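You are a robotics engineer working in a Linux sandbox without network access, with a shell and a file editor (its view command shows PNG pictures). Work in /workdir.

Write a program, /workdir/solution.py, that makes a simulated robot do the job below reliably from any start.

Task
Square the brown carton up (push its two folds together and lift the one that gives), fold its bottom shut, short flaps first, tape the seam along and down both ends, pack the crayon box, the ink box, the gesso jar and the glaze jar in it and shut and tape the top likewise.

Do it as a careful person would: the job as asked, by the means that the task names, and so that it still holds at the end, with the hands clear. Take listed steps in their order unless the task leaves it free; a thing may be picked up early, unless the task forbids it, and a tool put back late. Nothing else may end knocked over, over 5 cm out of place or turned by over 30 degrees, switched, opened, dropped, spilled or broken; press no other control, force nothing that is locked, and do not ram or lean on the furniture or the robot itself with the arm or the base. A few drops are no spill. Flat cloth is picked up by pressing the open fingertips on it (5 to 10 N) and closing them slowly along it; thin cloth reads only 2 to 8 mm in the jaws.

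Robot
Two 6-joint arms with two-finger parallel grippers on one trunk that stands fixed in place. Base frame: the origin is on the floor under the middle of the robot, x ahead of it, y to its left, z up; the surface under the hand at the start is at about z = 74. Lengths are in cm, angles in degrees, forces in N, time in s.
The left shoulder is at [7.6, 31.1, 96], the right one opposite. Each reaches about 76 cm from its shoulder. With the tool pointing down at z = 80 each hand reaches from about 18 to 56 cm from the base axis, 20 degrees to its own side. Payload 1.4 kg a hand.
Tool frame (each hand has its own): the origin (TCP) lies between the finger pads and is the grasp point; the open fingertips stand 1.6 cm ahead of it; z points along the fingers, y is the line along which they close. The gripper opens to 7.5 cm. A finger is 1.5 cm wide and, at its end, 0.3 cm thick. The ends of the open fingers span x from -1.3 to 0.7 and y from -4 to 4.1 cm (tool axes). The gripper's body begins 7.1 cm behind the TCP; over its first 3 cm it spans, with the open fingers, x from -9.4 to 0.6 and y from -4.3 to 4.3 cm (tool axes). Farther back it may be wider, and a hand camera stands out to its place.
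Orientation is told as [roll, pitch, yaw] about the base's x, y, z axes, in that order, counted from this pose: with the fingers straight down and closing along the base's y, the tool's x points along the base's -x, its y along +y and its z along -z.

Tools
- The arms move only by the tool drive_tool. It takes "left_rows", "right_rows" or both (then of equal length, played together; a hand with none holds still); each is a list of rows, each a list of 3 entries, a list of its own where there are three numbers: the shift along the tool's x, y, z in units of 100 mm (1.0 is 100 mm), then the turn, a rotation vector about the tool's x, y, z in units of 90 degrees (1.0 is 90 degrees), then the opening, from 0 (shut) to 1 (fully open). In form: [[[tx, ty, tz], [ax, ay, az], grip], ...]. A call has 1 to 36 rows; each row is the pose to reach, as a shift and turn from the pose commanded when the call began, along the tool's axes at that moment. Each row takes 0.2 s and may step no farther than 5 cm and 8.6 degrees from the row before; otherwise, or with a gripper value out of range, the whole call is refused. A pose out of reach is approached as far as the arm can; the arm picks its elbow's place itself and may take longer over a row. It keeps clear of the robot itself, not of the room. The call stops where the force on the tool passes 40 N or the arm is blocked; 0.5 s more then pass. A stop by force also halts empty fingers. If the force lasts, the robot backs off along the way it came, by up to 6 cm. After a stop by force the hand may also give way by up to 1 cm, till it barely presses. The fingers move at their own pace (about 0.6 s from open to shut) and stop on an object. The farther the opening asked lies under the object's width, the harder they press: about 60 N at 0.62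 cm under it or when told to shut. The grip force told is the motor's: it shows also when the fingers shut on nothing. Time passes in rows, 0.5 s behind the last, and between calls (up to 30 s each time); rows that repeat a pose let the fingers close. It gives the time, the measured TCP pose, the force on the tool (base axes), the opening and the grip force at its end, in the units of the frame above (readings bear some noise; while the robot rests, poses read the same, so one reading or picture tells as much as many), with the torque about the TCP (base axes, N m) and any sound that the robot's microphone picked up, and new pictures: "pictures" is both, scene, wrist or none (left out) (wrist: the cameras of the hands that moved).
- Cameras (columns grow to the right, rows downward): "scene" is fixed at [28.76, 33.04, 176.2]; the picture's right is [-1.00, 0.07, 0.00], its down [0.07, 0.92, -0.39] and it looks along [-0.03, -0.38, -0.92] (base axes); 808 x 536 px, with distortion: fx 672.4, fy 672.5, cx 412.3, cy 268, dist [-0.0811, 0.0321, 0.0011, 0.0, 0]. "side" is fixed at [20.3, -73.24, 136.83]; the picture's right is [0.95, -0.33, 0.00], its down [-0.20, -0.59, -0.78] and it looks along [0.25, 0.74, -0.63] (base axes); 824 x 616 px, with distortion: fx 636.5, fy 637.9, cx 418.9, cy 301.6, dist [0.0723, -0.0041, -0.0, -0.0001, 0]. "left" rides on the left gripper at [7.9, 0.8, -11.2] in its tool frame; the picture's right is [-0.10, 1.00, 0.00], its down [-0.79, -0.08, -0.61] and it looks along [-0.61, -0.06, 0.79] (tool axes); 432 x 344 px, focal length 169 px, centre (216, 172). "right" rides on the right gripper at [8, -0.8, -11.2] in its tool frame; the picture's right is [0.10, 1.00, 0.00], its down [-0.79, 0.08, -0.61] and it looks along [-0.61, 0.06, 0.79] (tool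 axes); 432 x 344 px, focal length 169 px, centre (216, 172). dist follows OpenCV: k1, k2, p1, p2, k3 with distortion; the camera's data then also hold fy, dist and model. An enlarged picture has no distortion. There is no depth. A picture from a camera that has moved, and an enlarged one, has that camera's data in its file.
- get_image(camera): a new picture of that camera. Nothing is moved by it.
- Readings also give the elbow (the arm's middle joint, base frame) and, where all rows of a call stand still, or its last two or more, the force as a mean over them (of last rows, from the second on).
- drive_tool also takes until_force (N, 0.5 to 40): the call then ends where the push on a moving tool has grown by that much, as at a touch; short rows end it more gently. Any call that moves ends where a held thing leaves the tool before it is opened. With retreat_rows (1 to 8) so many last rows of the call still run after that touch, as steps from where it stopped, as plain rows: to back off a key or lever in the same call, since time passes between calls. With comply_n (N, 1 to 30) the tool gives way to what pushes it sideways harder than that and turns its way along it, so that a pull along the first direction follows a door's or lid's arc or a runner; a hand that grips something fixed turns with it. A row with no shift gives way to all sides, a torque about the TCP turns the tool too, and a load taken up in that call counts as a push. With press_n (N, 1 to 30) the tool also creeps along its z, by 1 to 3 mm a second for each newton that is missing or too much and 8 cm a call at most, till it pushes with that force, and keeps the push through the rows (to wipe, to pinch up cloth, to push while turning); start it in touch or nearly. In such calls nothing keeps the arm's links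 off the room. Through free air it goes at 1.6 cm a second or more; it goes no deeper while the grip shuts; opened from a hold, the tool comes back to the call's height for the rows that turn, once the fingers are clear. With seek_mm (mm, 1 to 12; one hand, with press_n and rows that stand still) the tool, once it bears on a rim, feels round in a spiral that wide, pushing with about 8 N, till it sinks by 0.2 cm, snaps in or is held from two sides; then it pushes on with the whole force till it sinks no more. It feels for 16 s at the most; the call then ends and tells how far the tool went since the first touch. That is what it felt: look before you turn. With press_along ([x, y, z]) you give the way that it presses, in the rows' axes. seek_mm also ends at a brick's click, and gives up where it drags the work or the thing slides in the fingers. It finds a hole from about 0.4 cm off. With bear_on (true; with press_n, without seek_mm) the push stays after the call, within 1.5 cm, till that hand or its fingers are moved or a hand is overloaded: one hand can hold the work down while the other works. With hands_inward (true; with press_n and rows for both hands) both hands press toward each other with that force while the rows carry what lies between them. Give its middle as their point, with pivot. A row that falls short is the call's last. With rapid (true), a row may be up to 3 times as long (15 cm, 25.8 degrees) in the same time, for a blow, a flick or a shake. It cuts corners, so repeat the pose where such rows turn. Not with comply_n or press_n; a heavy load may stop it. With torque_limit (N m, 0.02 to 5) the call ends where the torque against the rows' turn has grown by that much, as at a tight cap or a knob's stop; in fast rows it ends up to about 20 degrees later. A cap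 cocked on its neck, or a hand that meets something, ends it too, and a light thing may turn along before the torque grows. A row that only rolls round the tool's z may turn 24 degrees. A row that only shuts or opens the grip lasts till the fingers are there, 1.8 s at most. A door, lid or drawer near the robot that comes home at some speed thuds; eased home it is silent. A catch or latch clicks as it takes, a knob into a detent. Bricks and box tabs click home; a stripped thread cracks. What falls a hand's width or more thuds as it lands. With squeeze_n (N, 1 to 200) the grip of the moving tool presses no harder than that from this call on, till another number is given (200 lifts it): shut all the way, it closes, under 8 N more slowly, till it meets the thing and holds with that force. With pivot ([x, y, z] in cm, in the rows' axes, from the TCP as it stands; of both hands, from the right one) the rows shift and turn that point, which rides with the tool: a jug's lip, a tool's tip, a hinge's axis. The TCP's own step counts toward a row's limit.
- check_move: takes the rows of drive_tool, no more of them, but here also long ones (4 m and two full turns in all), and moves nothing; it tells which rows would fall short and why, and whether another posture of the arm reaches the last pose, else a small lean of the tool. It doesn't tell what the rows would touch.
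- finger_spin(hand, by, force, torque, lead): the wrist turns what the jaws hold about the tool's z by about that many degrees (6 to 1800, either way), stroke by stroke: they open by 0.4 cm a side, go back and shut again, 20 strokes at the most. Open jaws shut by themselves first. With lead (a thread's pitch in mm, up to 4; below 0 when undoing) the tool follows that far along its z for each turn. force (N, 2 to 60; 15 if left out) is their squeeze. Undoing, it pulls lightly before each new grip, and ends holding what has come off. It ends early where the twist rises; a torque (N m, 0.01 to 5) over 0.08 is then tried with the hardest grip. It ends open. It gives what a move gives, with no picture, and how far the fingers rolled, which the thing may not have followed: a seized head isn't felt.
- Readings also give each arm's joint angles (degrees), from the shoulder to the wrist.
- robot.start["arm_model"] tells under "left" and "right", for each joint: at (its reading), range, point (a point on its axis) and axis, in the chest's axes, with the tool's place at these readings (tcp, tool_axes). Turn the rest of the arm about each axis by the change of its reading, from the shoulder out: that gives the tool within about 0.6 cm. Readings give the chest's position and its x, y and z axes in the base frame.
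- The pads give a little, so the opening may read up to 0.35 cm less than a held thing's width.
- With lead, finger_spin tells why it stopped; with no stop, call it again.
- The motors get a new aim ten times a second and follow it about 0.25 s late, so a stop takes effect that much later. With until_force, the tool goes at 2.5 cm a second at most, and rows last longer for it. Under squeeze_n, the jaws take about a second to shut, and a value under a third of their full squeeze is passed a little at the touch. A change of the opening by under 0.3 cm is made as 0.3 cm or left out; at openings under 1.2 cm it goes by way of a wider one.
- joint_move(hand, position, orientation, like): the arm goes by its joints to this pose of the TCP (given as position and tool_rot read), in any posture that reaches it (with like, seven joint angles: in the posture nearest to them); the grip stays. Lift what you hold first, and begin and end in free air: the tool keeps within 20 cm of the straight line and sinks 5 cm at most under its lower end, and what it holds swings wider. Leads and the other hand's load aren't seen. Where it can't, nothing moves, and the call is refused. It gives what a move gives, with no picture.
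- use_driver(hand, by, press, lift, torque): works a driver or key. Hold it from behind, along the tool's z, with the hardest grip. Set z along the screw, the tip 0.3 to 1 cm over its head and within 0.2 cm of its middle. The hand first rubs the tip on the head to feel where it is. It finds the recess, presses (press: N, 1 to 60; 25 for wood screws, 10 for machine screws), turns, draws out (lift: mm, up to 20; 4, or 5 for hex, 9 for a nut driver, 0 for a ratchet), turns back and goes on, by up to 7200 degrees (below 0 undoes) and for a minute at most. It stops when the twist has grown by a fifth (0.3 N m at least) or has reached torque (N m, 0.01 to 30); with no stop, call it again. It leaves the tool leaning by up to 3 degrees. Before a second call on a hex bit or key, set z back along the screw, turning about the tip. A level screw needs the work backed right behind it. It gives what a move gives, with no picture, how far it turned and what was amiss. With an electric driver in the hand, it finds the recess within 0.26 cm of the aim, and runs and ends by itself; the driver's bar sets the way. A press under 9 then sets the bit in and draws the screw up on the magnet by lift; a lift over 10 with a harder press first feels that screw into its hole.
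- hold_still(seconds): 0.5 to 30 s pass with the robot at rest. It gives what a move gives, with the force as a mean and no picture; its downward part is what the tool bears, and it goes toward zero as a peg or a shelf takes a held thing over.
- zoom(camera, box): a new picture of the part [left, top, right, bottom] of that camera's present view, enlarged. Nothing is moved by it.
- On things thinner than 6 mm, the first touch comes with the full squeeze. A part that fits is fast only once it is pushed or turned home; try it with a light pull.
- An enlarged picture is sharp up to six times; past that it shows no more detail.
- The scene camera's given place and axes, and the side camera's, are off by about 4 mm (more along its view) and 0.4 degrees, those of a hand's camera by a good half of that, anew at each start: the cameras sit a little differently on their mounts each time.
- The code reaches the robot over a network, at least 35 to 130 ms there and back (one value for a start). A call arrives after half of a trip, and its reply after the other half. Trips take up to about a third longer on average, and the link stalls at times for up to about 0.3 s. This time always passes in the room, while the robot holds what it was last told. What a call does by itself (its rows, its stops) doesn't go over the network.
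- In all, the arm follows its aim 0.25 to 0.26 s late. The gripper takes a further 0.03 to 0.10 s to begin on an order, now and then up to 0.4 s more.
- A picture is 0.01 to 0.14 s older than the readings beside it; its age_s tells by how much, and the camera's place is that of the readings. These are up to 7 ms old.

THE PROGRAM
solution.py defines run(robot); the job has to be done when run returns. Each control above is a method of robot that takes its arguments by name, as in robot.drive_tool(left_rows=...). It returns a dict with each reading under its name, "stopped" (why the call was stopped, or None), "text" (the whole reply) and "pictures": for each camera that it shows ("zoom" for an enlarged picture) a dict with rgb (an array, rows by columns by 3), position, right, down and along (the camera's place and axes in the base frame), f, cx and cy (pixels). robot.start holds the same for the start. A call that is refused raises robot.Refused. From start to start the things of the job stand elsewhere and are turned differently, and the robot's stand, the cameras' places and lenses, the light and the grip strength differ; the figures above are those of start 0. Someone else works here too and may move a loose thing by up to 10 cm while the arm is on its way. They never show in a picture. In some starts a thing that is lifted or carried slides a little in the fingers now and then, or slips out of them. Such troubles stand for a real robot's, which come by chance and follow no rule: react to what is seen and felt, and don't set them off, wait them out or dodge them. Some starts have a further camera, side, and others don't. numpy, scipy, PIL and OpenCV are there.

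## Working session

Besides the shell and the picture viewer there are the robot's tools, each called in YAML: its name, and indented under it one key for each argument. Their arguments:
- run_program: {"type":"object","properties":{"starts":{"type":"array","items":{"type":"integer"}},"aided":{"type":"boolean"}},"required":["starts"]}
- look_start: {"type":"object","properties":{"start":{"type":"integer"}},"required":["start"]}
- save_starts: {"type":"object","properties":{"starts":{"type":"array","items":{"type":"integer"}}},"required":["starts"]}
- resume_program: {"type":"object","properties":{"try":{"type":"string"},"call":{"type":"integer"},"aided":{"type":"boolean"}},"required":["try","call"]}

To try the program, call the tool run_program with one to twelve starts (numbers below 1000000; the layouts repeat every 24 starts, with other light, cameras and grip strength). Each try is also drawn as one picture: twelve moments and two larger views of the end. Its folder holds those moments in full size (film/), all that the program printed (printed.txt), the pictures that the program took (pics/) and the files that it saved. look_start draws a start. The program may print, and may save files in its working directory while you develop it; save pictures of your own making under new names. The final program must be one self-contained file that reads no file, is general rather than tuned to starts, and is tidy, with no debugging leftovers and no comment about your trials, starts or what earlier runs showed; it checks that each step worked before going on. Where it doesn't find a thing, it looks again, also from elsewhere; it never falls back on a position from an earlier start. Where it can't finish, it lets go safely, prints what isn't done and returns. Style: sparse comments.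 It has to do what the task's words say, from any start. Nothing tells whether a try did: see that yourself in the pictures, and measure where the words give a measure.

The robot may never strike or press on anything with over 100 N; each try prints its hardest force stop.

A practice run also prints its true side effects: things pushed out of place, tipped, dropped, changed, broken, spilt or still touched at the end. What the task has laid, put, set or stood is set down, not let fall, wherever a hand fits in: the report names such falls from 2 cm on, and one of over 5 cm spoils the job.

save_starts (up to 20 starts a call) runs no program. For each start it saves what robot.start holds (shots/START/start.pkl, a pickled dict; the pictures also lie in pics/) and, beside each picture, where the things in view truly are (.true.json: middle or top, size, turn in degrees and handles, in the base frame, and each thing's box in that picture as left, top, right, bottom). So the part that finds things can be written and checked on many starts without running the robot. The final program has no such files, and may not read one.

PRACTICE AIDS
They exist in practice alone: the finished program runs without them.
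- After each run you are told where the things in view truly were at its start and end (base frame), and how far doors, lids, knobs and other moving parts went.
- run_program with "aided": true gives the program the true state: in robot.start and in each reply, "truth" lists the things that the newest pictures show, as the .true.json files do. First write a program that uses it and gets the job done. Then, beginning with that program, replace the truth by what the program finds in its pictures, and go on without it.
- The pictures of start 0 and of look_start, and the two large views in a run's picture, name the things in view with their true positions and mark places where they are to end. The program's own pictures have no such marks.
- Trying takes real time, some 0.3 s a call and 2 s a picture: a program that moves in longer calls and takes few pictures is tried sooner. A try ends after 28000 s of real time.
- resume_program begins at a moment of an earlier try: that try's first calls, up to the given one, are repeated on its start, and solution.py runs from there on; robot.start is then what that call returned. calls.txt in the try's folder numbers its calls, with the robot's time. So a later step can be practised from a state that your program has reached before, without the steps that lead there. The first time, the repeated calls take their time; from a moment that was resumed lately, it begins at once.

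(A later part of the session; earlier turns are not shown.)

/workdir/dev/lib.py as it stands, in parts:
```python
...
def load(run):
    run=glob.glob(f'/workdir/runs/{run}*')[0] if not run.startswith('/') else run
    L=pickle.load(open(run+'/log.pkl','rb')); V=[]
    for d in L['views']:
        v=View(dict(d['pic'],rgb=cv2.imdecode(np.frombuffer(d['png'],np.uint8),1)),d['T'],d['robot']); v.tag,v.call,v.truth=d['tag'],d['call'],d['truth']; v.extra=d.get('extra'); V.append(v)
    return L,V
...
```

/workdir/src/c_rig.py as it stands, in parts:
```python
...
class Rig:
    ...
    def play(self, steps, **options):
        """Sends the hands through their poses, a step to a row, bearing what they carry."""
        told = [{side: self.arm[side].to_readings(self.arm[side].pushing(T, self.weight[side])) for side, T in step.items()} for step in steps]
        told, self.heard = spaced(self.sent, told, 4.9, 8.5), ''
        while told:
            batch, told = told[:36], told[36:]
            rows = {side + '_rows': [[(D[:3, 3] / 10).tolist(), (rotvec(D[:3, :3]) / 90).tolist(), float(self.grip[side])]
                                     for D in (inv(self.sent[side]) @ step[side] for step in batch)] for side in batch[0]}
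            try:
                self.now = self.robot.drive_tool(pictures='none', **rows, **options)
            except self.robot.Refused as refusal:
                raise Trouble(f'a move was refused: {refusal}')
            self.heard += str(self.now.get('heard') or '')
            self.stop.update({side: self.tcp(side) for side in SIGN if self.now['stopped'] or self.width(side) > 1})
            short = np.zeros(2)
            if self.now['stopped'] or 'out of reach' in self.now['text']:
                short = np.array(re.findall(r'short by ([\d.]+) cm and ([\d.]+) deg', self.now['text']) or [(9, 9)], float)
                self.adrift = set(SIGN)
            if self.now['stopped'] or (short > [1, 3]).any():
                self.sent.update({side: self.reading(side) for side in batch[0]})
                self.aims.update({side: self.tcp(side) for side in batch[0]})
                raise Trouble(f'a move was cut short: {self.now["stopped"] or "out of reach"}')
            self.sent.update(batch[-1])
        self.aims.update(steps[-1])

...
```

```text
truly, at the start (base frame, cm): crayon box middle [53.8, 15.8, 75.2], turned -109.0 degrees; brown carton inside top [41.0, -6.6, 82.3], turned -95.0 degrees; ink box middle [64.2, 21.2, 75.8], turned 71.0 degrees; gesso jar middle [40.4, 10.9, 76.0], turned 117.0 degrees; glaze jar middle [39.7, 23.2, 76.0], turned 3.0 degrees; brown carton front bottom flap middle [36.4, -6.2, 74.2], turned to 0.0 degrees (shut 90.0, open 0.0); brown carton left bottom flap middle [37.0, -3.3, 74.8], turned to 0.0 degrees (shut 90.0, open 0.0); brown carton back bottom flap middle [35.1, -22.2, 75.1], turned to 0.0 degrees (shut 90.0, open 0.0); brown carton left wall middle [45.7, -4.0, 74.8], turned to 2.0 degrees (shut 90.0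, open 0.0); brown carton right bottom flap middle [35.2, -25.2, 74.5], turned to -0.0 degrees (shut 90.0, open 0.0); brown carton back wall middle [44.2, -22.9, 75.1], turned to 178.0 degrees (shut 90.0, open 0.0); brown carton right wall middle [43.9, -25.9, 74.5], turned to 2.0 degrees (shut 90.0, open 0.0); brown carton left top flap middle [54.4, -4.7, 74.8], turned to 0.0 degrees (shut 90.0, open 0.0); brown carton front top flap middle [54.6, -7.7, 74.2], turned to 0.0 degrees (shut 90.0, open 0.0); brown carton back top flap middle [53.3, -23.7, 75.1], turned to 0.0 degrees (shut 90.0, open 0.0); brown carton right top flap middle [52.6, -26.6, 74.5], turned to -0.0 degrees (shut 90.0, open 0.0)
truly, at the end (base frame, cm): brown carton middle [53.7, -14.2, 79.2], turned -71.0 degrees; crayon box middle [59.6, 6.7, 76.5], turned -40.0 degrees; brown carton inside top [46.0, -16.9, 74.8], turned -71.0 degrees; ink box middle [64.2, 21.2, 75.8], turned 71.0 degrees; gesso jar middle [40.5, 11.2, 76.0], turned 116.0 degrees; glaze jar middle [39.7, 23.2, 76.0], turned 3.0 degrees; brown carton left top flap middle [42.4, -6.4, 88.0], turned to 1.5 degrees (shut 90.0, open 0.0); brown carton front top flap middle [53.7, -14.2, 88.4], turned to 0.7 degrees (shut 90.0, open 0.0); brown carton back top flap middle [38.3, -19.6, 88.4], turned to 0.1 degrees (shut 90.0, open 0.0); brown carton left wall middle [42.4, -6.3, 79.2], turned to 89.7 degrees (shut 90.0, open 0.0); brown carton right top flap middle [49.6, -27.4, 88.0], turned to 1.5 degrees (shut 90.0, open 0.0); brown carton left bottom flap middle [43.7, -10.2, 74.6], turned to 89.8 degrees (shut 90.0, open 0.0); brown carton front bottom flap middle [49.9, -15.5, 74.2], turned to 90.1 degrees (shut 90.0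, open 0.0); leaflet middle [74.4, -11.5, 87.3], turned -91.0 degrees; brown carton back wall middle [38.3, -19.6, 79.2], turned to 90.3 degrees (shut 90.0, open 0.0); brown carton right wall middle [49.6, -27.5, 79.2], turned to 89.7 degrees (shut 90.0, open 0.0)
truly, parts that move: brown carton front bottom flap turns from 90 (shut) to 0 (open) degrees: 0 at the start, -1.7 to 90.3 on the way, 90.1 at the end; brown carton left bottom flap turns from 90 (shut) to 0 (open) degrees: 0 at the start, 0 to 116.1 on the way, 89.8 at the end; brown carton back bottom flap turns from 90 (shut) to 0 (open) degrees: 0 at the start, -1.4 to 90.3 on the way, 90.1 at the end; brown carton left wall turns from 90 (shut) to 0 (open) degrees: 2 at the start, 2 to 135 on the way, 89.7 at the end; brown carton right bottom flap turns from 90 (shut) to 0 (open) degrees: -0 at the start, -0 to 117.1 on the way, 89.8 at the end; brown carton back wall turns from 90 (shut) to 0 (open) degrees: 178 at the start, 45 to 178 on the way, 90.3 at the end; brown carton right wall turns from 90 (shut) to 0 (open) degrees: 2 at the start, 2 to 135 on the way, 89.7 at the end; brown carton left top flap turns from 90 (shut) to 0 (open) degrees: 0 at the start, 0 to 2.1 on the way, 1.5 at the end
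FAILED 10 Trouble('it did not work in several tries')

start 319: the program ran to its end; ended at 1223 s after 503 calls; force stops 0; side effects: none; picture: runs/071_start319/film.png
truly, at the start (base frame, cm): brown carton middle [44.0, -13.5, 74.2], turned -90.0 degrees; crayon box middle [43.5, 7.5, 75.2], turned -87.0 degrees; brown carton inside top [39.5, -13.5, 82.3], turned -90.0 degrees; ink box middle [59.3, 7.1, 75.8], turned 42.0 degrees; gesso jar middle [34.0, 4.0, 76.0], turned -90.0 degrees; glaze jar middle [30.6, 11.7, 76.0], turned 129.0 degrees; brown carton back bottom flap middle [34.9, -29.5, 75.1], turned to 0.0 degrees (shut 90.0, open 0.0); brown carton front bottom flap middle [34.9, -13.5, 74.2], turned to 0.0 degrees (shut 90.0, open 0.0); brown carton left bottom flap middle [35.3, -10.5, 74.8], turned to 0.0 degrees (shut 90.0, open 0.0); brown carton back wall middle [44.0, -29.5, 75.1], turned to 178.0 degrees (shut 90.0, open 0.0); brown carton left wall middle [44.0, -10.5, 74.8], turned to 2.0 degrees (shut 90.0, open 0.0); brown carton back top flap middle [53.1, -29.5, 75.1], turned to 0.0 degrees (shut 90.0, open 0.0); brown carton front top flap middle [53.1, -13.5, 74.2], turned to 0.0 degrees (shut 90.0, open 0.0); brown carton left top flap middle [52.7, -10.5, 74.8], turned to 0.0 degrees (shut 90.0, open 0.0); leaflet middle [69.1, -21.5, 87.3], turned -90.0 degrees; red tape gun middle [46.3, -51.0, 76.9], turned 0.0 degrees
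truly, at the end (base frame, cm): brown carton middle [47.4, -10.7, 79.2], turned -50.0 degrees; crayon box middle [40.8, -10.1, 75.9], turned -56.0 degrees; brown carton inside top [41.1, -15.9, 74.8], turned -50.0 degrees; ink box middle [35.3, -13.7, 76.5], turned 131.0 degrees; gesso jar middle [46.3, -16.7, 76.7], turned 165.0 degrees; glaze jar middle [43.0, -22.8, 76.7], turned 17.0 degrees; easel top rail middle [45.0, -64.5, 74.7], turned 0.0 degrees; red tape gun middle [46.2, -51.1, 76.9], turned 1.0 degrees; easel mast middle [45.4, -70.0, 74.6], turned -90.0 degrees; easel upright middle [45.5, -75.0, 74.7], turned -90.0 degrees; ledge peg middle [32.5, -84.0, 75.8], turned -90.0 degrees; brown carton back wall middle [34.9, -21.2, 79.2], turned to 90.2 degrees (shut 90.0, open 0.0); easel upright middle [45.5, -80.0, 74.7], turned -90.0 degrees; brown carton back top flap middle [38.0, -18.6, 84.3], turned to 90.1 degrees (shut 90.0, open 0.0); ledge peg middle [32.5, -88.5, 75.8], turned -90.0 degrees; brown carton right top flap middle [45.7, -21.4, 83.9], turned to 89.9 degrees (shut 90.0, open 0.0)
truly, parts that move: brown carton back bottom flap turns from 90 (shut) to 0 (open) degrees: 0 at the start, -0.7 to 90.3 on the way, 90 at the end; brown carton front bottom flap turns from 90 (shut) to 0 (open) degrees: 0 at the start, -1.1 to 90.3 on the way, 90 at the end; brown carton left bottom flap turns from 90 (shut) to 0 (open) degrees: 0 at the start, 0 to 115.7 on the way, 89.7 at the end; brown carton back wall turns from 90 (shut) to 0 (open) degrees: 178 at the start, 45 to 178 on the way, 90.2 at the end; brown carton left wall turns from 90 (shut) to 0 (open) degrees: 2 at the start, 2 to 135 on the way, 89.8 at the end; brown carton back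 top flap turns from 90 (shut) to 0 (open) degrees: 0 at the start, -0.8 to 90.3 on the way, 90.1 at the end; brown carton front top flap turns from 90 (shut) to 0 (open) degrees: 0 at the start, -0.9 to 90.3 on the way, 90.2 at the end; brown carton left top flap turns from 90 (shut) to 0 (open) degrees: 0 at the start, -1.5 to 114.7 on the way, 89.9 at the end
ok 503 1223 2012

start 320: the program ran to its end; ended at 1543 s after 645 calls; force stops 0; side effects: none; picture: runs/071_start320/film.png
truly, at the start (base frame, cm): crayon box middle [53.5, 2.5, 75.2], turned -87.0 degrees; brown carton inside top [49.5, -18.5, 82.3], turned -90.0 degrees; ink box middle [65.6, 0.9, 75.8], turned -54.0 degrees; gesso jar middle [45.6, -1.1, 76.0], turned -52.0 degrees; glaze jar middle [45.2, 9.5, 76.0], turned -74.0 degrees; brown carton front bottom flap middle [44.9, -18.5, 74.2], turned to 0.0 degrees (shut 90.0, open 0.0); brown carton left bottom flap middle [45.3, -15.5, 74.8], turned to 0.0 degrees (shut 90.0, open 0.0); brown carton back bottom flap middle [44.9, -34.5, 75.1], turned to 0.0 degrees (shut 90.0, open 0.0); brown carton right bottom flap middle [45.2, -37.5, 74.5], turned to -0.0 degrees (shut 90.0, open 0.0); brown carton left wall middle [54.0, -15.5, 74.8], turned to 2.0 degrees (shut 90.0, open 0.0); brown carton back wall middle [54.0, -34.5, 75.1], turned to 178.0 degrees (shut 90.0, open 0.0); brown carton right wall middle [54.0, -37.5, 74.5], turned to 2.0 degrees (shut 90.0, open 0.0); brown carton left top flap middle [62.7, -15.5, 74.8], turned to 0.0 degrees (shut 90.0, open 0.0); brown carton front top flap middle [63.1, -18.5, 74.2], turned to 0.0 degrees (shut 90.0, open 0.0); brown carton back top flap middle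 [63.1, -34.5, 75.1], turned to 0.0 degrees (shut 90.0, open 0.0); brown carton right top flap middle [62.7, -37.5, 74.5], turned to -0.0 degrees (shut 90.0, open 0.0)
truly, at the end (base frame, cm): brown carton middle [52.1, -10.3, 79.2], turned -45.0 degrees; crayon box middle [45.0, -10.2, 75.9], turned 131.0 degrees; brown carton inside top [46.4, -16.1, 74.8], turned -45.0 degrees; ink box middle [40.2, -14.1, 76.5], turned 137.0 degrees; gesso jar middle [51.7, -16.5, 76.7], turned -114.0 degrees; glaze jar middle [49.3, -22.9, 76.7], turned -120.0 degrees; red tape gun middle [56.2, -56.1, 76.9], turned 0.0 degrees; brown carton back wall middle [40.6, -22.0, 79.2], turned to 90.3 degrees (shut 90.0, open 0.0); easel top rail middle [55.0, -69.5, 74.7], turned 0.0 degrees; brown carton back top flap middle [43.5, -19.1, 84.3], turned to 90.1 degrees (shut 90.0, open 0.0)
truly, parts that move: brown carton front bottom flap turns from 90 (shut) to 0 (open) degrees: 0 at the start, -1.5 to 90.3 on the way, 90 at the end; brown carton left bottom flap turns from 90 (shut) to 0 (open) degrees: 0 at the start, 0 to 122.1 on the way, 89.7 at the end; brown carton back bottom flap turns from 90 (shut) to 0 (open) degrees: 0 at the start, -1.6 to 90.3 on the way, 90 at the end; brown carton right bottom flap turns from 90 (shut) to 0 (open) degrees: -0 at the start, -0 to 120.5 on the way, 89.7 at the end; brown carton left wall turns from 90 (shut) to 0 (open) degrees: 2 at the start, 2 to 135 on the way, 89.7 at the end; brown carton back wall turns from 90 (shut) to 0 (open) degrees: 178 at the start, 45 to 178 on the way, 90.3 at the end; brown carton right wall turns from 90 (shut) to 0 (open) degrees: 2 at the start, 2 to 135 on the way, 89.7 at the end; brown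 carton left top flap turns from 90 (shut) to 0 (open) degrees: 0 at the start, -1.7 to 116.2 on the way, 90 at the end
ok 645 1543 2291

start 322: the program ran to its end; ended at 1269 s after 540 calls; force stops 0; side effects: none; picture: runs/071_start322/film.png
truly, at the start (base frame, cm): brown carton middle [49.0, -3.5, 74.2], turned -90.0 degrees; crayon box middle [47.9, 21.8, 75.2], turned -105.0 degrees; brown carton inside top [44.5, -3.5, 82.3], turned -90.0 degrees; ink box middle [63.2, 22.0, 75.8], turned 147.0 degrees; gesso jar middle [60.6, 11.3, 76.0], turned 91.0 degrees; glaze jar middle [39.5, 24.4, 76.0], turned -179.0 degrees; brown carton front bottom flap middle [39.9, -3.5, 74.2], turned to 0.0 degrees (shut 90.0, open 0.0); brown carton left bottom flap middle [40.3, -0.5, 74.8], turned to 0.0 degrees (shut 90.0, open 0.0); brown carton back bottom flap middle [39.9, -19.5, 75.1], turned to 0.0 degrees (shut 90.0, open 0.0); brown carton right bottom flap middle [40.2, -22.5, 74.5], turned to -0.0 degrees (shut 90.0, open 0.0); brown carton left wall middle [49.0, -0.5, 74.8], turned to 2.0 degrees (shut 90.0, open 0.0); brown carton back wall middle [49.0, -19.5, 75.1], turned to 178.0 degrees (shut 90.0, open 0.0); brown carton right wall middle [49.0, -22.5, 74.5], turned to 2.0 degrees (shut 90.0, open 0.0); brown carton left top flap middle [57.7, -0.5, 74.8], turned to 0.0 degrees (shut 90.0, open 0.0); brown carton front top flap middle [58.1, -3.5, 74.2], turned to 0.0 degrees (shut 90.0, open 0.0); brown carton back top flap middle [58.1, -19.5, 75.1], turned to 0.0 degrees (shut 90.0, open 0.0)
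truly, at the end (base frame, cm): brown carton middle [47.3, -8.8, 79.2], turned -45.0 degrees; crayon box middle [40.5, -9.0, 75.9], turned -49.0 degrees; brown carton inside top [41.5, -14.6, 74.8], turned -45.0 degrees; ink box middle [35.4, -12.7, 76.5], turned -44.0 degrees; gesso jar middle [46.4, -15.0, 76.7], turned -9.0 degrees; ledge peg middle [37.5, -74.0, 75.8], turned -90.0 degrees; ledge peg middle [37.5, -78.5, 75.8], turned -90.0 degrees; easel top rail middle [50.0, -54.5, 74.7], turned 0.0 degrees; easel mast middle [50.4, -60.0, 74.6], turned -90.0 degrees; easel upright middle [50.5, -65.0, 74.7], turned -90.0 degrees; easel upright middle [50.5, -70.0, 74.7], turned -90.0 degrees; brass rail nut middle [37.5, -84.0, 74.7], turned 180.0 degrees; red tape gun middle [51.2, -41.1, 76.9], turned 0.0 degrees; brown carton back wall middle [35.8, -20.4, 79.2], turned to 90.2 degrees (shut 90.0, open 0.0); brown carton back top flap middle [38.6, -17.5, 84.3], turned to 90.1 degrees (shut 90.0, open 0.0)
truly, parts that move: brown carton front bottom flap turns from 90 (shut) to 0 (open) degrees: 0 at the start, -0.6 to 90.3 on the way, 90 at the end; brown carton left bottom flap turns from 90 (shut) to 0 (open) degrees: 0 at the start, 0 to 117.2 on the way, 89.7 at the end; brown carton back bottom flap turns from 90 (shut) to 0 (open) degrees: 0 at the start, -0.7 to 90.3 on the way, 90 at the end; brown carton right bottom flap turns from 90 (shut) to 0 (open) degrees: -0 at the start, -0 to 118.7 on the way, 89.7 at the end; brown carton left wall turns from 90 (shut) to 0 (open) degrees: 2 at the start, 2 to 135 on the way, 89.8 at the end; brown carton back wall turns from 90 (shut) to 0 (open) degrees: 178 at the start, 45 to 178 on the way,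 90.2 at the end; brown carton right wall turns from 90 (shut) to 0 (open) degrees: 2 at the start, 2 to 135 on the way, 89.8 at the end; brown carton left top flap turns from 90 (shut) to 0 (open) degrees: 0 at the start, -1.5 to 113.9 on the way, 89.9 at the end
ok 540 1269 2042

start 329: the program ran to its end; ended at 1359 s after 538 calls; force stops 0; side effects: none; picture: runs/071_start329/film.png
truly, at the start (base frame, cm): crayon box middle [48.5, 12.5, 75.2], turned -87.0 degrees; brown carton inside top [44.5, -8.5, 82.3], turned -90.0 degrees; ink box middle [38.7, 6.6, 75.8], turned -11.0 degrees; gesso jar middle [34.8, 17.6, 76.0], turned 172.0 degrees; glaze jar middle [64.7, 15.0, 76.0], turned -20.0 degrees; brown carton front bottom flap middle [39.9, -8.5, 74.2], turned to 0.0 degrees (shut 90.0, open 0.0); brown carton left bottom flap middle [40.3, -5.5, 74.8], turned to 0.0 degrees (shut 90.0, open 0.0); brown carton back bottom flap middle [39.9, -24.5, 75.1], turned to 0.0 degrees (shut 90.0, open 0.0); brown carton right bottom flap middle [40.2, -27.5, 74.5], turned to -0.0 degrees (shut 90.0, open 0.0); brown carton left wall middle [49.0, -5.5, 74.8], turned to 2.0 degrees (shut 90.0, open 0.0); brown carton back wall middle [49.0, -24.5, 75.1], turned to 178.0 degrees (shut 90.0, open 0.0); brown carton right wall middle [49.0, -27.5, 74.5], turned to 2.0 degrees (shut 90.0, open 0.0); brown carton left top flap middle [57.7, -5.5, 74.8], turned to 0.0 degrees (shut 90.0, open 0.0); brown carton front top flap middle [58.1, -8.5, 74.2], turned to 0.0 degrees (shut 90.0, open 0.0); brown carton back top flap middle [58.1, -24.5, 75.1], turned to 0.0 degrees (shut 90.0, open 0.0); brown carton right top flap middle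 [57.7, -27.5, 74.5], turned to -0.0 degrees (shut 90.0, open 0.0)
truly, at the end (base frame, cm): brown carton middle [47.3, -10.8, 79.2], turned -46.0 degrees; crayon box middle [40.2, -10.6, 75.9], turned 130.0 degrees; brown carton inside top [41.4, -16.5, 74.8], turned -46.0 degrees; ink box middle [35.4, -14.6, 76.5], turned 135.0 degrees; gesso jar middle [47.7, -16.9, 76.7], turned 111.0 degrees; glaze jar middle [44.0, -23.5, 76.7], turned -67.0 degrees; ledge peg middle [37.5, -79.0, 75.8], turned -90.0 degrees; easel top rail middle [50.0, -59.5, 74.7], turned 0.0 degrees; easel mast middle [50.4, -65.0, 74.6], turned -90.0 degrees; easel upright middle [50.5, -70.0, 74.7], turned -90.0 degrees; red tape gun middle [51.2, -46.0, 76.9], turned 0.0 degrees; ledge peg middle [37.5, -83.5, 75.8], turned -90.0 degrees; brown carton back wall middle [35.6, -22.3, 79.2], turned to 90.2 degrees (shut 90.0, open 0.0); easel upright middle [50.5, -75.0, 74.7], turned -90.0 degrees; brown carton back top flap middle [38.5, -19.4, 84.3], turned to 90.1 degrees (shut 90.0, open 0.0); brown carton right top flap middle [46.4, -21.6, 83.9], turned to 89.9 degrees (shut 90.0, open 0.0)
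truly, parts that move: brown carton front bottom flap turns from 90 (shut) to 0 (open) degrees: 0 at the start, -1.3 to 90.3 on the way, 90 at the end; brown carton left bottom flap turns from 90 (shut) to 0 (open) degrees: 0 at the start, 0 to 116.2 on the way, 89.7 at the end; brown carton back bottom flap turns from 90 (shut) to 0 (open) degrees: 0 at the start, -1.7 to 90.3 on the way, 90 at the end; brown carton right bottom flap turns from 90 (shut) to 0 (open) degrees: -0 at the start, -0 to 118 on the way, 89.7 at the end; brown carton left wall turns from 90 (shut) to 0 (open) degrees: 2 at the start, 2 to 135 on the way, 89.8 at the end; brown carton back wall turns from 90 (shut) to 0 (open) degrees: 178 at the start, 45 to 178 on the way, 90.2 at the end; brown carton right wall turns from 90 (shut) to 0 (open) degrees: 2 at the start, 2 to 135 on the way, 89.8 at the end; brown carton left top flap turns from 90 (shut) to 0 (open) degrees: 0 at the start, -1.5 to 116.7 on the way, 89.9 at the end
ok 538 1359 2095

start 330: the program ran to its end; ended at 1254 s after 514 calls; force stops 0; side effects: none; picture: runs/071_start330/film.png
truly, at the start (base frame, cm): brown carton middle [47.2, -5.3, 74.2], turned -73.0 degrees; crayon box middle [53.0, 20.5, 75.2], turned -89.0 degrees; brown carton inside top [43.0, -6.5, 82.3], turned -73.0 degrees; ink box middle [63.2, 19.9, 75.8], turned 157.0 degrees; gesso jar middle [42.5, 12.3, 76.0], turned 138.0 degrees; glaze jar middle [43.8, 21.7, 76.0], turned 167.0 degrees; brown carton left bottom flap middle [38.0, -4.9, 74.8], turned to 0.0 degrees (shut 90.0, open 0.0); brown carton front bottom flap middle [38.5, -7.9, 74.2], turned to 0.0 degrees (shut 90.0, open 0.0); brown carton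 back bottom flap middle [43.1, -23.2, 75.1], turned to 0.0 degrees (shut 90.0, open 0.0); brown carton left wall middle [46.4, -2.4, 74.8], turned to 2.0 degrees (shut 90.0, open 0.0); brown carton back wall middle [51.8, -20.6, 75.1], turned to 178.0 degrees (shut 90.0, open 0.0); brown carton left top flap middle [54.7, 0.1, 74.8], turned to 0.0 degrees (shut 90.0, open 0.0); brown carton front top flap middle [56.0, -2.6, 74.2], turned to 0.0 degrees (shut 90.0, open 0.0); brown carton back top flap middle [60.6, -17.9, 75.1], turned to 0.0 degrees (shut 90.0, open 0.0); red tape gun middle [55.2, -42.5, 76.9], turned -2.0 degrees
truly, at the end (base frame, cm): brown carton middle [52.0, -7.4, 79.2], turned -40.0 degrees; crayon box middle [45.3, -7.8, 75.9], turned -45.0 degrees; brown carton inside top [46.6, -13.6, 74.8], turned -40.0 degrees; ink box middle [40.6, -12.2, 76.5], turned -40.0 degrees; gesso jar middle [52.7, -14.0, 76.7], turned 82.0 degrees; glaze jar middle [50.1, -20.3, 76.7], turned 65.0 degrees; ledge peg middle [42.5, -74.0, 75.8], turned -90.0 degrees; ledge peg middle [42.5, -78.5, 75.8], turned -90.0 degrees; easel top rail middle [55.0, -54.5, 74.7], turned 0.0 degrees; easel mast middle [55.4, -60.0, 74.6], turned -90.0 degrees; easel upright middle [55.5, -65.0, 74.7], turned -90.0 degrees; brass rail nut middle [42.5, -84.0, 74.7], turned 180.0 degrees; easel upright middle [55.5, -70.0, 74.7], turned -90.0 degrees; red tape gun middle [55.2, -42.5, 76.9], turned -3.0 degrees; brown carton back wall middle [41.3, -19.9, 79.2], turned to 90.1 degrees (shut 90.0, open 0.0)
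truly, parts that move: brown carton left bottom flap turns from 90 (shut) to 0 (open) degrees: 0 at the start, 0 to 116 on the way, 89.7 at the end; brown carton front bottom flap turns from 90 (shut) to 0 (open) degrees: 0 at the start, -0.4 to 90.3 on the way, 90 at the end; brown carton back bottom flap turns from 90 (shut) to 0 (open) degrees: 0 at the start, -1 to 90.3 on the way, 90 at the end; brown carton left wall turns from 90 (shut) to 0 (open) degrees: 2 at the start, 2 to 135 on the way, 89.9 at the end; brown carton back wall turns from 90 (shut) to 0 (open) degrees: 178 at the start, 45 to 178 on the way, 90.1 at the end; brown carton left top flap turns from 90 (shut) to 0 (open) degrees: 0 at the start, -2 to 114.1 on the way, 89.9 at the end; brown carton front top flap turns from 90 (shut) to 0 (open) degrees: 0 at the start, -0.7 to 90.3 on the way, 90.2 at the end; brown carton back top flap turns from 90 (shut) to 0 (open) degrees: 0 at the start, -1.1 to 90.3 on the way, 90.1 at the end
ok 514 1253 2074

start 331: the program ran to its end; ended at 1310 s after 542 calls; force stops 0; side effects: none; picture: runs/071_start331/film.png
truly, at the start (base frame, cm): brown carton middle [42.1, -18.9, 74.2], turned -69.0 degrees; crayon box middle [40.7, 8.4, 75.2], turned -151.0 degrees; brown carton inside top [37.9, -20.6, 82.3], turned -69.0 degrees; ink box middle [60.3, -0.8, 75.8], turned -171.0 degrees; gesso jar middle [41.1, -0.5, 76.0], turned -92.0 degrees; glaze jar middle [54.1, 6.4, 76.0], turned -4.0 degrees; brown carton front bottom flap middle [33.6, -22.3, 74.2], turned to 0.0 degrees (shut 90.0, open 0.0); brown carton left bottom flap middle [32.8, -19.3, 74.8], turned to 0.0 degrees (shut 90.0, open 0.0); brown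 carton left wall middle [41.0, -16.1, 74.8], turned to 2.0 degrees (shut 90.0, open 0.0); brown carton back bottom flap middle [39.3, -37.2, 75.1], turned to 0.0 degrees (shut 90.0, open 0.0); brown carton back wall middle [47.9, -33.9, 75.1], turned to 178.0 degrees (shut 90.0, open 0.0); brown carton right bottom flap middle [40.8, -39.8, 74.5], turned to -0.0 degrees (shut 90.0, open 0.0); brown carton left top flap middle [49.1, -13.0, 74.8], turned to 0.0 degrees (shut 90.0, open 0.0); brown carton right wall middle [49.0, -36.7, 74.5], turned to 2.0 degrees (shut 90.0, open 0.0); brown carton front top flap middle [50.6, -15.6, 74.2], turned to 0.0 degrees (shut 90.0, open 0.0); brown carton back top flap middle [56.4, -30.5, 75.1], turned to 0.0 degrees (shut 90.0, open 0.0)
truly, at the end (base frame, cm): brown carton middle [47.7, -10.4, 79.2], turned -45.0 degrees; crayon box middle [40.8, -10.3, 75.9], turned -50.0 degrees; brown carton inside top [41.8, -16.1, 74.8], turned -45.0 degrees; ink box middle [35.9, -14.1, 76.5], turned -45.0 degrees; gesso jar middle [47.3, -16.5, 76.7], turned -134.0 degrees; glaze jar middle [44.4, -23.1, 76.7], turned -51.0 degrees; easel top rail middle [50.0, -69.5, 74.7], turned 0.0 degrees; red tape gun middle [53.9, -56.0, 76.9], turned 0.0 degrees; brown carton back wall middle [36.0, -21.9, 79.2], turned to 90.2 degrees (shut 90.0, open 0.0); easel mast middle [50.4, -75.0, 74.6], turned -90.0 degrees; brown carton back top flap middle [38.9, -19.1, 84.3], turned to 90.1 degrees (shut 90.0, open 0.0); easel upright middle [50.5, -80.0, 74.7], turned -90.0 degrees; brown carton right top flap middle [46.8, -21.2, 83.9], turned to 89.9 degrees (shut 90.0, open 0.0); ledge peg middle [37.5, -89.0, 75.8], turned -90.0 degrees
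truly, parts that move: brown carton front bottom flap turns from 90 (shut) to 0 (open) degrees: 0 at the start, -1.7 to 90.3 on the way, 90 at the end; brown carton left bottom flap turns from 90 (shut) to 0 (open) degrees: 0 at the start, 0 to 114.4 on the way, 89.7 at the end; brown carton left wall turns from 90 (shut) to 0 (open) degrees: 2 at the start, 2 to 135 on the way, 89.8 at the end; brown carton back bottom flap turns from 90 (shut) to 0 (open) degrees: 0 at the start, -1.5 to 90.3 on the way, 90 at the end; brown carton back wall turns from 90 (shut) to 0 (open) degrees: 178 at the start, 45 to 178 on the way, 90.2 at the end; brown carton right bottom flap turns from 90 (shut) to 0 (open) degrees: -0 at the start, -0 to 123.1 on the way, 89.7 at the end; brown carton left top flap turns from 90 (shut) to 0 (open) degrees: 0 at the start, -1.6 to 115.1 on the way, 89.9 at the end; brown carton right wall turns from 90 (shut) to 0 (open) degrees: 2 at the start, 2 to 135 on the way, 89.8 at the end
ok 542 1309 2069

start 333: the program ran to its end; ended at 1271 s after 524 calls; force stops 0; side effects: none; picture: runs/071_start333/film.png
truly, at the start (base frame, cm): brown carton middle [49.9, -16.7, 74.2], turned -81.0 degrees; crayon box middle [56.3, 9.9, 75.2], turned -92.0 degrees; brown carton inside top [45.5, -17.4, 82.3], turned -81.0 degrees; ink box middle [66.6, 10.0, 75.8], turned 35.0 degrees; gesso jar middle [46.0, 0.6, 76.0], turned 60.0 degrees; glaze jar middle [43.8, 10.7, 76.0], turned -28.0 degrees; brown carton left bottom flap middle [40.8, -15.1, 74.8], turned to 0.0 degrees (shut 90.0, open 0.0); brown carton front bottom flap middle [40.9, -18.2, 74.2], turned to 0.0 degrees (shut 90.0, open 0.0); brown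 carton left wall middle [49.4, -13.8, 74.8], turned to 2.0 degrees (shut 90.0, open 0.0); brown carton back bottom flap middle [43.4, -34.0, 75.1], turned to 0.0 degrees (shut 90.0, open 0.0); brown carton back wall middle [52.4, -32.5, 75.1], turned to 178.0 degrees (shut 90.0, open 0.0); brown carton left top flap middle [58.1, -12.4, 74.8], turned to 0.0 degrees (shut 90.0, open 0.0); brown carton front top flap middle [58.9, -15.3, 74.2], turned to 0.0 degrees (shut 90.0, open 0.0); brown carton back top flap middle [61.4, -31.1, 75.1], turned to 0.0 degrees (shut 90.0, open 0.0); leaflet middle [79.1, -21.5, 87.3], turned -90.0 degrees
truly, at the end (base frame, cm): brown carton middle [52.4, -10.0, 79.2], turned -46.0 degrees; crayon box middle [45.3, -9.7, 75.9], turned 129.0 degrees; brown carton inside top [46.6, -15.7, 74.8], turned -46.0 degrees; ink box middle [40.6, -13.5, 76.5], turned 136.0 degrees; gesso jar middle [50.9, -15.3, 76.7], turned -1.0 degrees; glaze jar middle [49.3, -22.6, 76.7], turned -75.0 degrees; easel top rail middle [55.0, -64.5, 74.7], turned 0.0 degrees; brown carton back wall middle [40.8, -21.4, 79.2], turned to 90.4 degrees (shut 90.0, open 0.0); ledge peg middle [42.5, -84.0, 75.8], turned -90.0 degrees; easel mast middle [55.4, -70.0, 74.6], turned -90.0 degrees; brown carton back top flap middle [43.7, -18.6, 84.3], turned to 90.1 degrees (shut 90.0, open 0.0)
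truly, parts that move: brown carton left bottom flap turns from 90 (shut) to 0 (open) degrees: 0 at the start, 0 to 123.8 on the way, 89.7 at the end; brown carton front bottom flap turns from 90 (shut) to 0 (open) degrees: 0 at the start, -1.5 to 90.3 on the way, 90 at the end; brown carton left wall turns from 90 (shut) to 0 (open) degrees: 2 at the start, 2 to 135 on the way, 89.6 at the end; brown carton back bottom flap turns from 90 (shut) to 0 (open) degrees: 0 at the start, -1.5 to 90.3 on the way, 90 at the end; brown carton back wall turns from 90 (shut) to 0 (open) degrees: 178 at the start, 45 to 178 on the way, 90.4 at the end; brown carton left top flap turns from 90 (shut) to 0 (open) degrees: 0 at the start, -1.7 to 115.5 on the way, 89.9 at the end; brown carton front top flap turns from 90 (shut) to 0 (open) degrees: 0 at the start, -1 to 90.3 on the way, 90.2 at the end; brown carton back top flap turns from 90 (shut) to 0 (open) degrees: 0 at the start, -1.1 to 90.3 on the way, 90.1 at the end
ok 524 1271 1968

start 334: the program ran to its end; ended at 1313 s after 568 calls; force stops 0; side effects: none; picture: runs/071_start334/film.png
truly, at the start (base frame, cm): brown carton middle [48.2, -4.5, 74.2], turned -84.0 degrees; crayon box middle [64.6, 18.9, 75.2], turned 84.0 degrees; brown carton inside top [43.8, -5.0, 82.3], turned -84.0 degrees; ink box middle [55.4, 15.9, 75.8], turned 59.0 degrees; gesso jar middle [42.6, 13.0, 76.0], turned -93.0 degrees; glaze jar middle [44.7, 24.5, 76.0], turned 176.0 degrees; brown carton front bottom flap middle [39.2, -5.4, 74.2], turned to 0.0 degrees (shut 90.0, open 0.0); brown carton back bottom flap middle [40.8, -21.3, 75.1], turned to 0.0 degrees (shut 90.0, open 0.0); brown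 carton left bottom flap middle [39.2, -2.4, 74.8], turned to 0.0 degrees (shut 90.0, open 0.0); brown carton back wall middle [49.9, -20.4, 75.1], turned to 178.0 degrees (shut 90.0, open 0.0); brown carton left wall middle [47.9, -1.5, 74.8], turned to 2.0 degrees (shut 90.0, open 0.0); brown carton left top flap middle [56.6, -0.6, 74.8], turned to 0.0 degrees (shut 90.0, open 0.0); brown carton front top flap middle [57.3, -3.5, 74.2], turned to 0.0 degrees (shut 90.0, open 0.0); brown carton back top flap middle [59.0, -19.4, 75.1], turned to 0.0 degrees (shut 90.0, open 0.0); red tape gun middle [53.3, -43.6, 76.9], turned 0.0 degrees; leaflet middle [73.7, -12.2, 87.3], turned -90.0 degrees
truly, at the end (base frame, cm): brown carton middle [47.4, -9.4, 79.2], turned -45.0 degrees; crayon box middle [40.5, -9.3, 75.9], turned -49.0 degrees; brown carton inside top [41.6, -15.2, 74.8], turned -45.0 degrees; ink box middle [35.8, -13.2, 76.5], turned -45.0 degrees; gesso jar middle [47.6, -15.8, 76.7], turned -153.0 degrees; glaze jar middle [44.1, -21.9, 76.7], turned 153.0 degrees; ledge peg middle [37.5, -74.0, 75.8], turned -90.0 degrees; ledge peg middle [37.5, -78.5, 75.8], turned -90.0 degrees; easel top rail middle [50.0, -54.5, 74.7], turned 0.0 degrees; easel mast middle [50.4, -60.0, 74.6], turned -90.0 degrees; easel upright middle [50.5, -65.0, 74.7], turned -90.0 degrees; easel upright middle [50.5, -70.0, 74.7], turned -90.0 degrees; brass rail nut middle [37.5, -84.0, 74.7], turned 180.0 degrees; red tape gun middle [53.2, -43.4, 76.9], turned 1.0 degrees; brown carton back wall middle [35.8, -20.9, 79.2], turned to 90.1 degrees (shut 90.0, open 0.0); brown carton back top flap middle [38.7, -18.1, 84.3], turned to 90.2 degrees (shut 90.0, open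 0.0)
truly, parts that move: brown carton front bottom flap turns from 90 (shut) to 0 (open) degrees: 0 at the start, -0.6 to 90.3 on the way, 90 at the end; brown carton back bottom flap turns from 90 (shut) to 0 (open) degrees: 0 at the start, 0 to 90.3 on the way, 90 at the end; brown carton left bottom flap turns from 90 (shut) to 0 (open) degrees: 0 at the start, 0 to 117.6 on the way, 89.7 at the end; brown carton back wall turns from 90 (shut) to 0 (open) degrees: 178 at the start, 45 to 178 on the way, 90.1 at the end; brown carton left wall turns from 90 (shut) to 0 (open) degrees: 2 at the start, 2 to 135 on the way, 89.9 at the end; brown carton left top flap turns from 90 (shut) to 0 (open) degrees: 0 at the start, -1.5 to 115.5 on the way, 90 at the end; brown carton front top flap turns from 90 (shut) to 0 (open) degrees: 0 at the start, -0.5 to 90.3 on the way, 90.3 at the end; brown carton back top flap turns from 90 (shut) to 0 (open) degrees: 0 at the start, -0.7 to 90.3 on the way, 90.2 at the end
ok 568 1312 2016
```

```bash
cd /workdir; grep -H "PRINT" runs/071_*/notes.txt | sed 's/runs.071_start//; s/.notes.txt//; s/; the commanded pose is now the measured one//; s/a move was cut short: //' | cut -c1-160; echo; tail -42 runs/071_start318/notes.txt | cut -c1-220
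```

```text
312:#301 t791 PRINT Trying again: stopped in row 4 (left hand): the held thing left the tool.
312:#324 t829 PRINT Trying again: stopped in row 10 (right hand): the held thing left the tool.
312:#385 t935 PRINT Trying again: the fingers missed the gesso jar.
318:#281 t727 PRINT Trying again: the fingers missed the crayon box.
318:#289 t733 PRINT Trying again: the crayon box is out of reach.
318:#309 t766 PRINT Trying again: the fingers missed the crayon box.
318:#325 t789 PRINT Trying again: the fingers missed the crayon box.
318:#342 t814 PRINT Trying again: the fingers missed the crayon box.
318:#374 t847 PRINT Trying again: the fingers missed the crayon box.
318:#402 t879 PRINT Trying again: the fingers missed the crayon box.
318:#441 t928 PRINT Trying again: the fingers missed the crayon box.
320:#323 t826 PRINT Trying again: the fingers missed the crayon box.
320:#347 t866 PRINT Trying again: the crayon box is out of reach.
320:#371 t915 PRINT Trying again: the crayon box is out of reach.
331:#163 t433 PRINT Trying again: stopped in row 5 (right hand): the held thing left the tool.
331:#311 t802 PRINT Trying again: stopped in row 5 (right hand): the held thing left the tool.
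334:#265 t684 PRINT Trying again: the fingers missed the crayon box.
334:#411 t950 PRINT Trying again: stopped in row 13 (right hand): the held thing left the tool.

#346 t816   see crayon box [ 57.7    6.15 102.5   74.  ] q 0.30 2
#350 t819   poor fit crayon box [ 57.45   5.45 117.5   74.  ] 0.19
#355 t826   poor fit crayon box [ 57.9    5.95 124.5   74.  ] 0.23
#360 t830   see crayon box [ 58.8    5.75 115.5   74.  ] q 0.31 3
#364 t833   poor fit crayon box [ 58.1   5.8 107.5  74. ] 0.23
#369 t837   see crayon box [ 58.8   5.8 115.5  74. ] q 0.32 3
#374 t847 PRINT Trying again: the fingers missed the crayon box.
#379 t849   see crayon box [ 59.2    6.15 105.5   74.  ] q 0.37 3
#383 t856   poor fit crayon box [ 59.8   6.2 115.   74. ] 0.28
#388 t863   see crayon box [ 59.8   6.7 116.5  74. ] q 0.36 3
#392 t866   poor fit crayon box [ 59.75   6.6  115.5   74.  ] 0.29
#397 t870   see crayon box [ 59.8    6.75 116.5   74.  ] q 0.34 3
#402 t879 PRINT Trying again: the fingers missed the crayon box.
#407 t882   poor fit crayon box [ 60.    8.  136.5  74. ] 0.22
#412 t886   poor fit crayon box [ 59.7   7.5 150.5  74. ] 0.16
#417 t889   poor fit crayon box [ 59.65   7.55 149.    74.  ] 0.19
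#422 t894   poor fit crayon box [ 58.8    6.55 140.5   74.  ] 0.26
#423 t894   poor fit crayon box [ 58.7   6.5 139.   74. ] 0.26
#423 t894   poor fit crayon box [ 58.7   6.6 133.5  74. ] 0.28
#423 t894   poor fit crayon box [ 64.35 -54.55   1.    74.  ] 0.21
#423 t894   poor fit crayon box [ 60.95 -67.55  96.    74.  ] 0.24
#428 t901   poor fit crayon box [ 64.35 -54.5    1.    74.  ] 0.23
#428 t901   poor fit crayon box [ 35.05 -67.9  -90.    74.  ] 0.15
#428 t901   poor fit crayon box [  35.45  -54.7  -131.     74.  ] 0.12
#428 t901   poor fit crayon box [ 35.05 -67.9  -90.    74.  ] 0.15
#428 t901   poor fit crayon box [ 60.95 -67.55  96.    74.  ] 0.23
#428 t901   poor fit crayon box [ 61.6  -70.35 -80.5   74.  ] 0.21
#428 t901   see crayon box [ 58.5   6.2 141.   74. ] q 0.21 3
#432 t912   poor fit crayon box [ 58.8    6.25 139.5   74.  ] 0.20
#437 t919   see crayon box [ 58.5   6.2 140.5  74. ] q 0.38 3
#441 t928 PRINT Trying again: the fingers missed the crayon box.
#443 t930 Traceback (most recent call last):
  File "solution.py", line 2034, in run
    STEPS[k][1](job)
    ~~~~~~~~~~~^^^^^
  File "solution.py", line 1873, in pack_next
    self.achieve(lambda: self.pack(self.loose[0]), lambda: len(self.loose) < count, 8)
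    ~~~~~~~~~~~~^^^^^^^^^^^^^^^^^^^^^^^^^^^^^^^^^^^^^^^^^^^^^^^^^^^^^^^^^^^^^^^^^^^^^^
  File "solution.py", line 1812, in achieve
    raise Trouble('it did not work in several tries')
<run_path>.Trouble: it did not work in several tries
```

View /workdir/runs/071_start318/film.png

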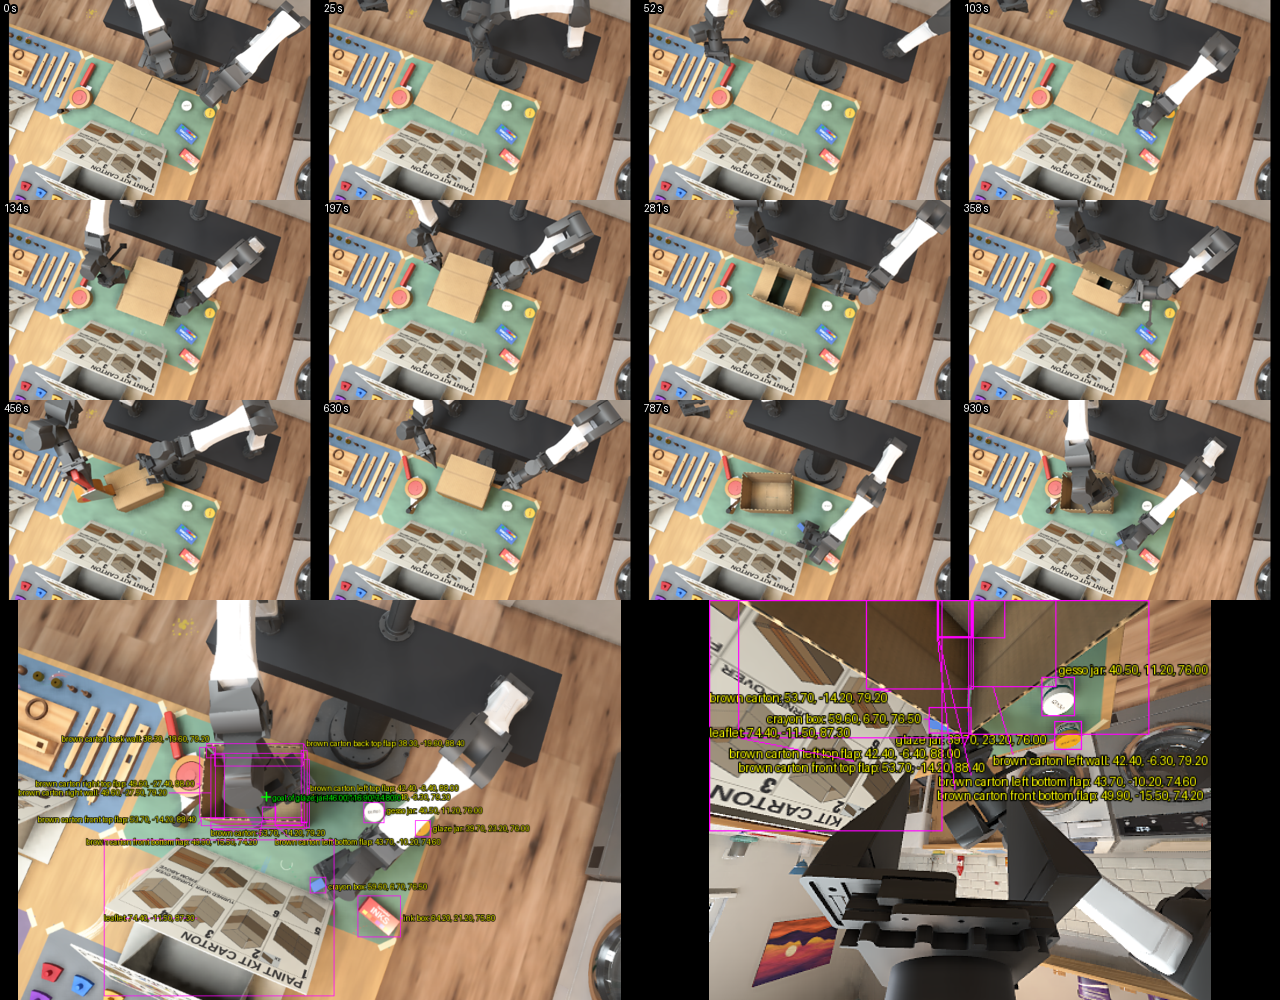

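```bash
cd /workdir; for s in 318:255:312 320:300:400 334:245:290 312:365:400; do IFS=: read r a b <<<$s; echo == $r; awk -v a=$a -v b=$b '{n=substr($1,2)+0; if(n>=a&&n<=b)print}' runs/071_start$r/notes.txt | grep -v " down " | cut -c1-170; done
```

```text
== 318
#257 t681   see crayon box [52.95 15.4  71.5  74.  ] q 0.65 2
#273 t716   see crayon box [49.75  5.95 30.   74.  ] q 0.74 2
#281 t727 PRINT Trying again: the fingers missed the crayon box.
#285 t730   see crayon box [52.2  7.8 42.5 74. ] q 0.36 2
#289 t733   see crayon box [55.4  5.1 58.5 74. ] q 0.31 2
#289 t733 PRINT Trying again: the crayon box is out of reach.
#291 t733   see crayon box [55.4  5.1 58.5 74. ] q 0.30 2
#295 t747   see crayon box [53.9  6.6 58.5 74. ] q 0.31 2
#298 t750   see crayon box [55.2   5.05 57.5  74.  ] q 0.30 2
#301 t754   see crayon box [55.35  4.8  59.   74.  ] q 0.37 2
#309 t766 PRINT Trying again: the fingers missed the crayon box.
== 320
#308 t787   poor fit carton [ 48.55 -21.15  11.85  73.9   90.4   90.    90.    90.    90.  ] 0.13
#308 t787    . tip 150.57 -58.20
#308 t787   see carton [ 44.15 -21.9   14.25  73.9   88.8    0.     0.     0.     0.  ] q 0.43 3 {}
#308 t787 == 10 pack the crayon box
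#309 t787   poor fit crayon box [ 43.45   4.1  -80.    73.9 ] 0.00
#314 t808   see crayon box [ 53.15   2.5  -87.    73.9 ] q 0.67 3
#318 t815   see crayon box [ 53.2   2.5 -87.5  73.9] q 0.53 2
#323 t826 PRINT Trying again: the fingers missed the crayon box.
#327 t828   see crayon box [ 57.95  -4.85 -89.    73.9 ] q 0.62 2
#331 t832   see crayon box [ 57.9   -4.25 -88.    73.9 ] q 0.40 2
#347 t866   see crayon box [ 58.55  -7.35 -88.5   73.9 ] q 0.63 2
#347 t866 PRINT Trying again: the crayon box is out of reach.
#351 t869   see crayon box [ 58.5   -7.35 -88.5   73.9 ] q 0.60 2
#355 t882   see crayon box [ 58.3  -6.7 -86.5  73.9] q 0.47 2
#371 t915   see crayon box [58.55  6.5  20.   73.9 ] q 0.66 2
#371 t915 PRINT Trying again: the crayon box is out of reach.
#373 t915   see crayon box [58.55  6.5  20.   73.9 ] q 0.65 2
#377 t928   see crayon box [58.55  6.75 20.   73.9 ] q 0.69 2
#392 t960   see crayon box [55.35  5.75 30.   73.9 ] q 0.62 2
#399 t973   poor fit carton [ 44.2  -22.1   13.65  73.9   88.4    0.     0.     0.     0.  ] 0.00
== 334
#246 t629   see carton [ 41.05 -11.45   0.9   74.05  90.    90.    90.    90.    90.  ] q 0.56 3 {}
#246 t629    . stances [ 44.  -17.5  20. ] ((62, -5), 40, 0) ((55, 5), 33, 0.4)
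#256 t653   poor fit carton [ 48.3  -16.15  15.75  74.05  90.    90.    90.    90.    90.  ] 0.20
#256 t653    . tip 191.23 -38.45
#256 t653   see carton [ 43.9  -17.5   16.55  74.05  89.8    0.     0.     0.     0.  ] q 0.48 3 {}
#256 t653 == 10 pack the crayon box
#257 t653   see crayon box [63.9  18.75 84.   74.05] q 0.77 1
#261 t677   see crayon box [63.85 18.8  85.   74.05] q 0.68 2
#265 t684 PRINT Trying again: the fingers missed the crayon box.
#269 t687   see crayon box [ 67.    15.65 105.    74.05] q 0.73 2
#273 t690   see crayon box [ 66.7   16.35 106.5   74.05] q 0.55 2
#289 t724   see crayon box [  42.75    3.2  -169.5    74.05] q 0.70 2
== 312
#375 t922    . inside ink box 0.75 0.61
#375 t922 == 12 pack the gesso jar
#377 t922   see gesso jar [26.7  9.9  0.  73.9] q 0.88 2
#381 t927   see gesso jar [26.85  9.9   0.   73.9 ] q 0.79 2
#385 t935 PRINT Trying again: the fingers missed the gesso jar.
#389 t938   see gesso jar [24.85  4.9   0.   73.9 ] q 0.79 2
#393 t941   see gesso jar [24.75  4.8   0.   73.9 ] q 0.76 2
```

```bash
cd /workdir; cat dev/ov.py | head -50; python3 - <<'E'
import pickle
L=pickle.load(open('runs/071_start318/log.pkl','rb'))
print(type(L), L.keys() if hasattr(L,'keys') else len(L))
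E
cat dev/mk2.py | head -150
```

```text
"""ov.py RUN CALL [true flaps F R N L]: the views of the see() that ended at that call, with the fitted carton."""
exec(open('/workdir/dev/lib.py').read())
L,V=load(sys.argv[1]); ims=[]
for call in map(int,sys.argv[2].split(',')):
    s=[m for m in L['marks']['seen'] if m[0]==call][-1]
    t={'carton':Carton,'tape gun':tape_gun}.get(s[1],lambda:{b[0].name:b[0] for b in goods()}[s[1]])()
    t.x=s[2].copy()
    if s[1]=='carton': t.lying,t.lower=s[3],s[4]
    for v in V:
        if v.call in s[5]:
            sh=t.shape()
            if 'raw' in sys.argv: sh.edges=np.array([sh.edges.min(0),sh.edges.max(0)]); sh.visible=lambda P,e:np.ones(len(P),bool); im=Image.fromarray(v.rgb).resize((640,480))
            else: im=overlay(v,[sh])
            ims.append(im.resize((480,360)))
W=Image.new('RGB',(480*3,360*((len(ims)+2)//3)))
for i,im in enumerate(ims): W.paste(im,(480*(i%3),360*(i//3)))
W.save('/workdir/tmp/ov.png')
<class 'dict'> dict_keys(['log', 'views', 'marks'])
"""mk2.py LAST [RUN FIRST] [extra.py]"""
import sys,glob,pickle,base64
a=[x for x in sys.argv[1:] if not x.endswith('.py')]; ex=[x for x in sys.argv[1:] if x.endswith('.py')]
src=''.join(open(f).read() for f in sorted(glob.glob('/workdir/src/*.py')))+open('/workdir/dev/tail.py').read()+''.join('\n\n'+open(f).read() for f in ex)
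last=int(a[0]); first=base=0; state=''
if len(a)>1:
    run=glob.glob(f'/workdir/runs/{a[1]}*')[0]; first=int(a[2])
    base,blob=pickle.load(open(run+'/log.pkl','rb'))['marks'][first]; state=base64.b64encode(blob).decode()
    print('resume',run.split('/')[-1],'call',base)
open('/workdir/solution.py','w').write(src+f'\nFIRST, LAST, BASE, STATE = {first}, {last}, {base}, {state!r}\n')
compile(open('/workdir/solution.py').read(),'solution.py','exec')
```

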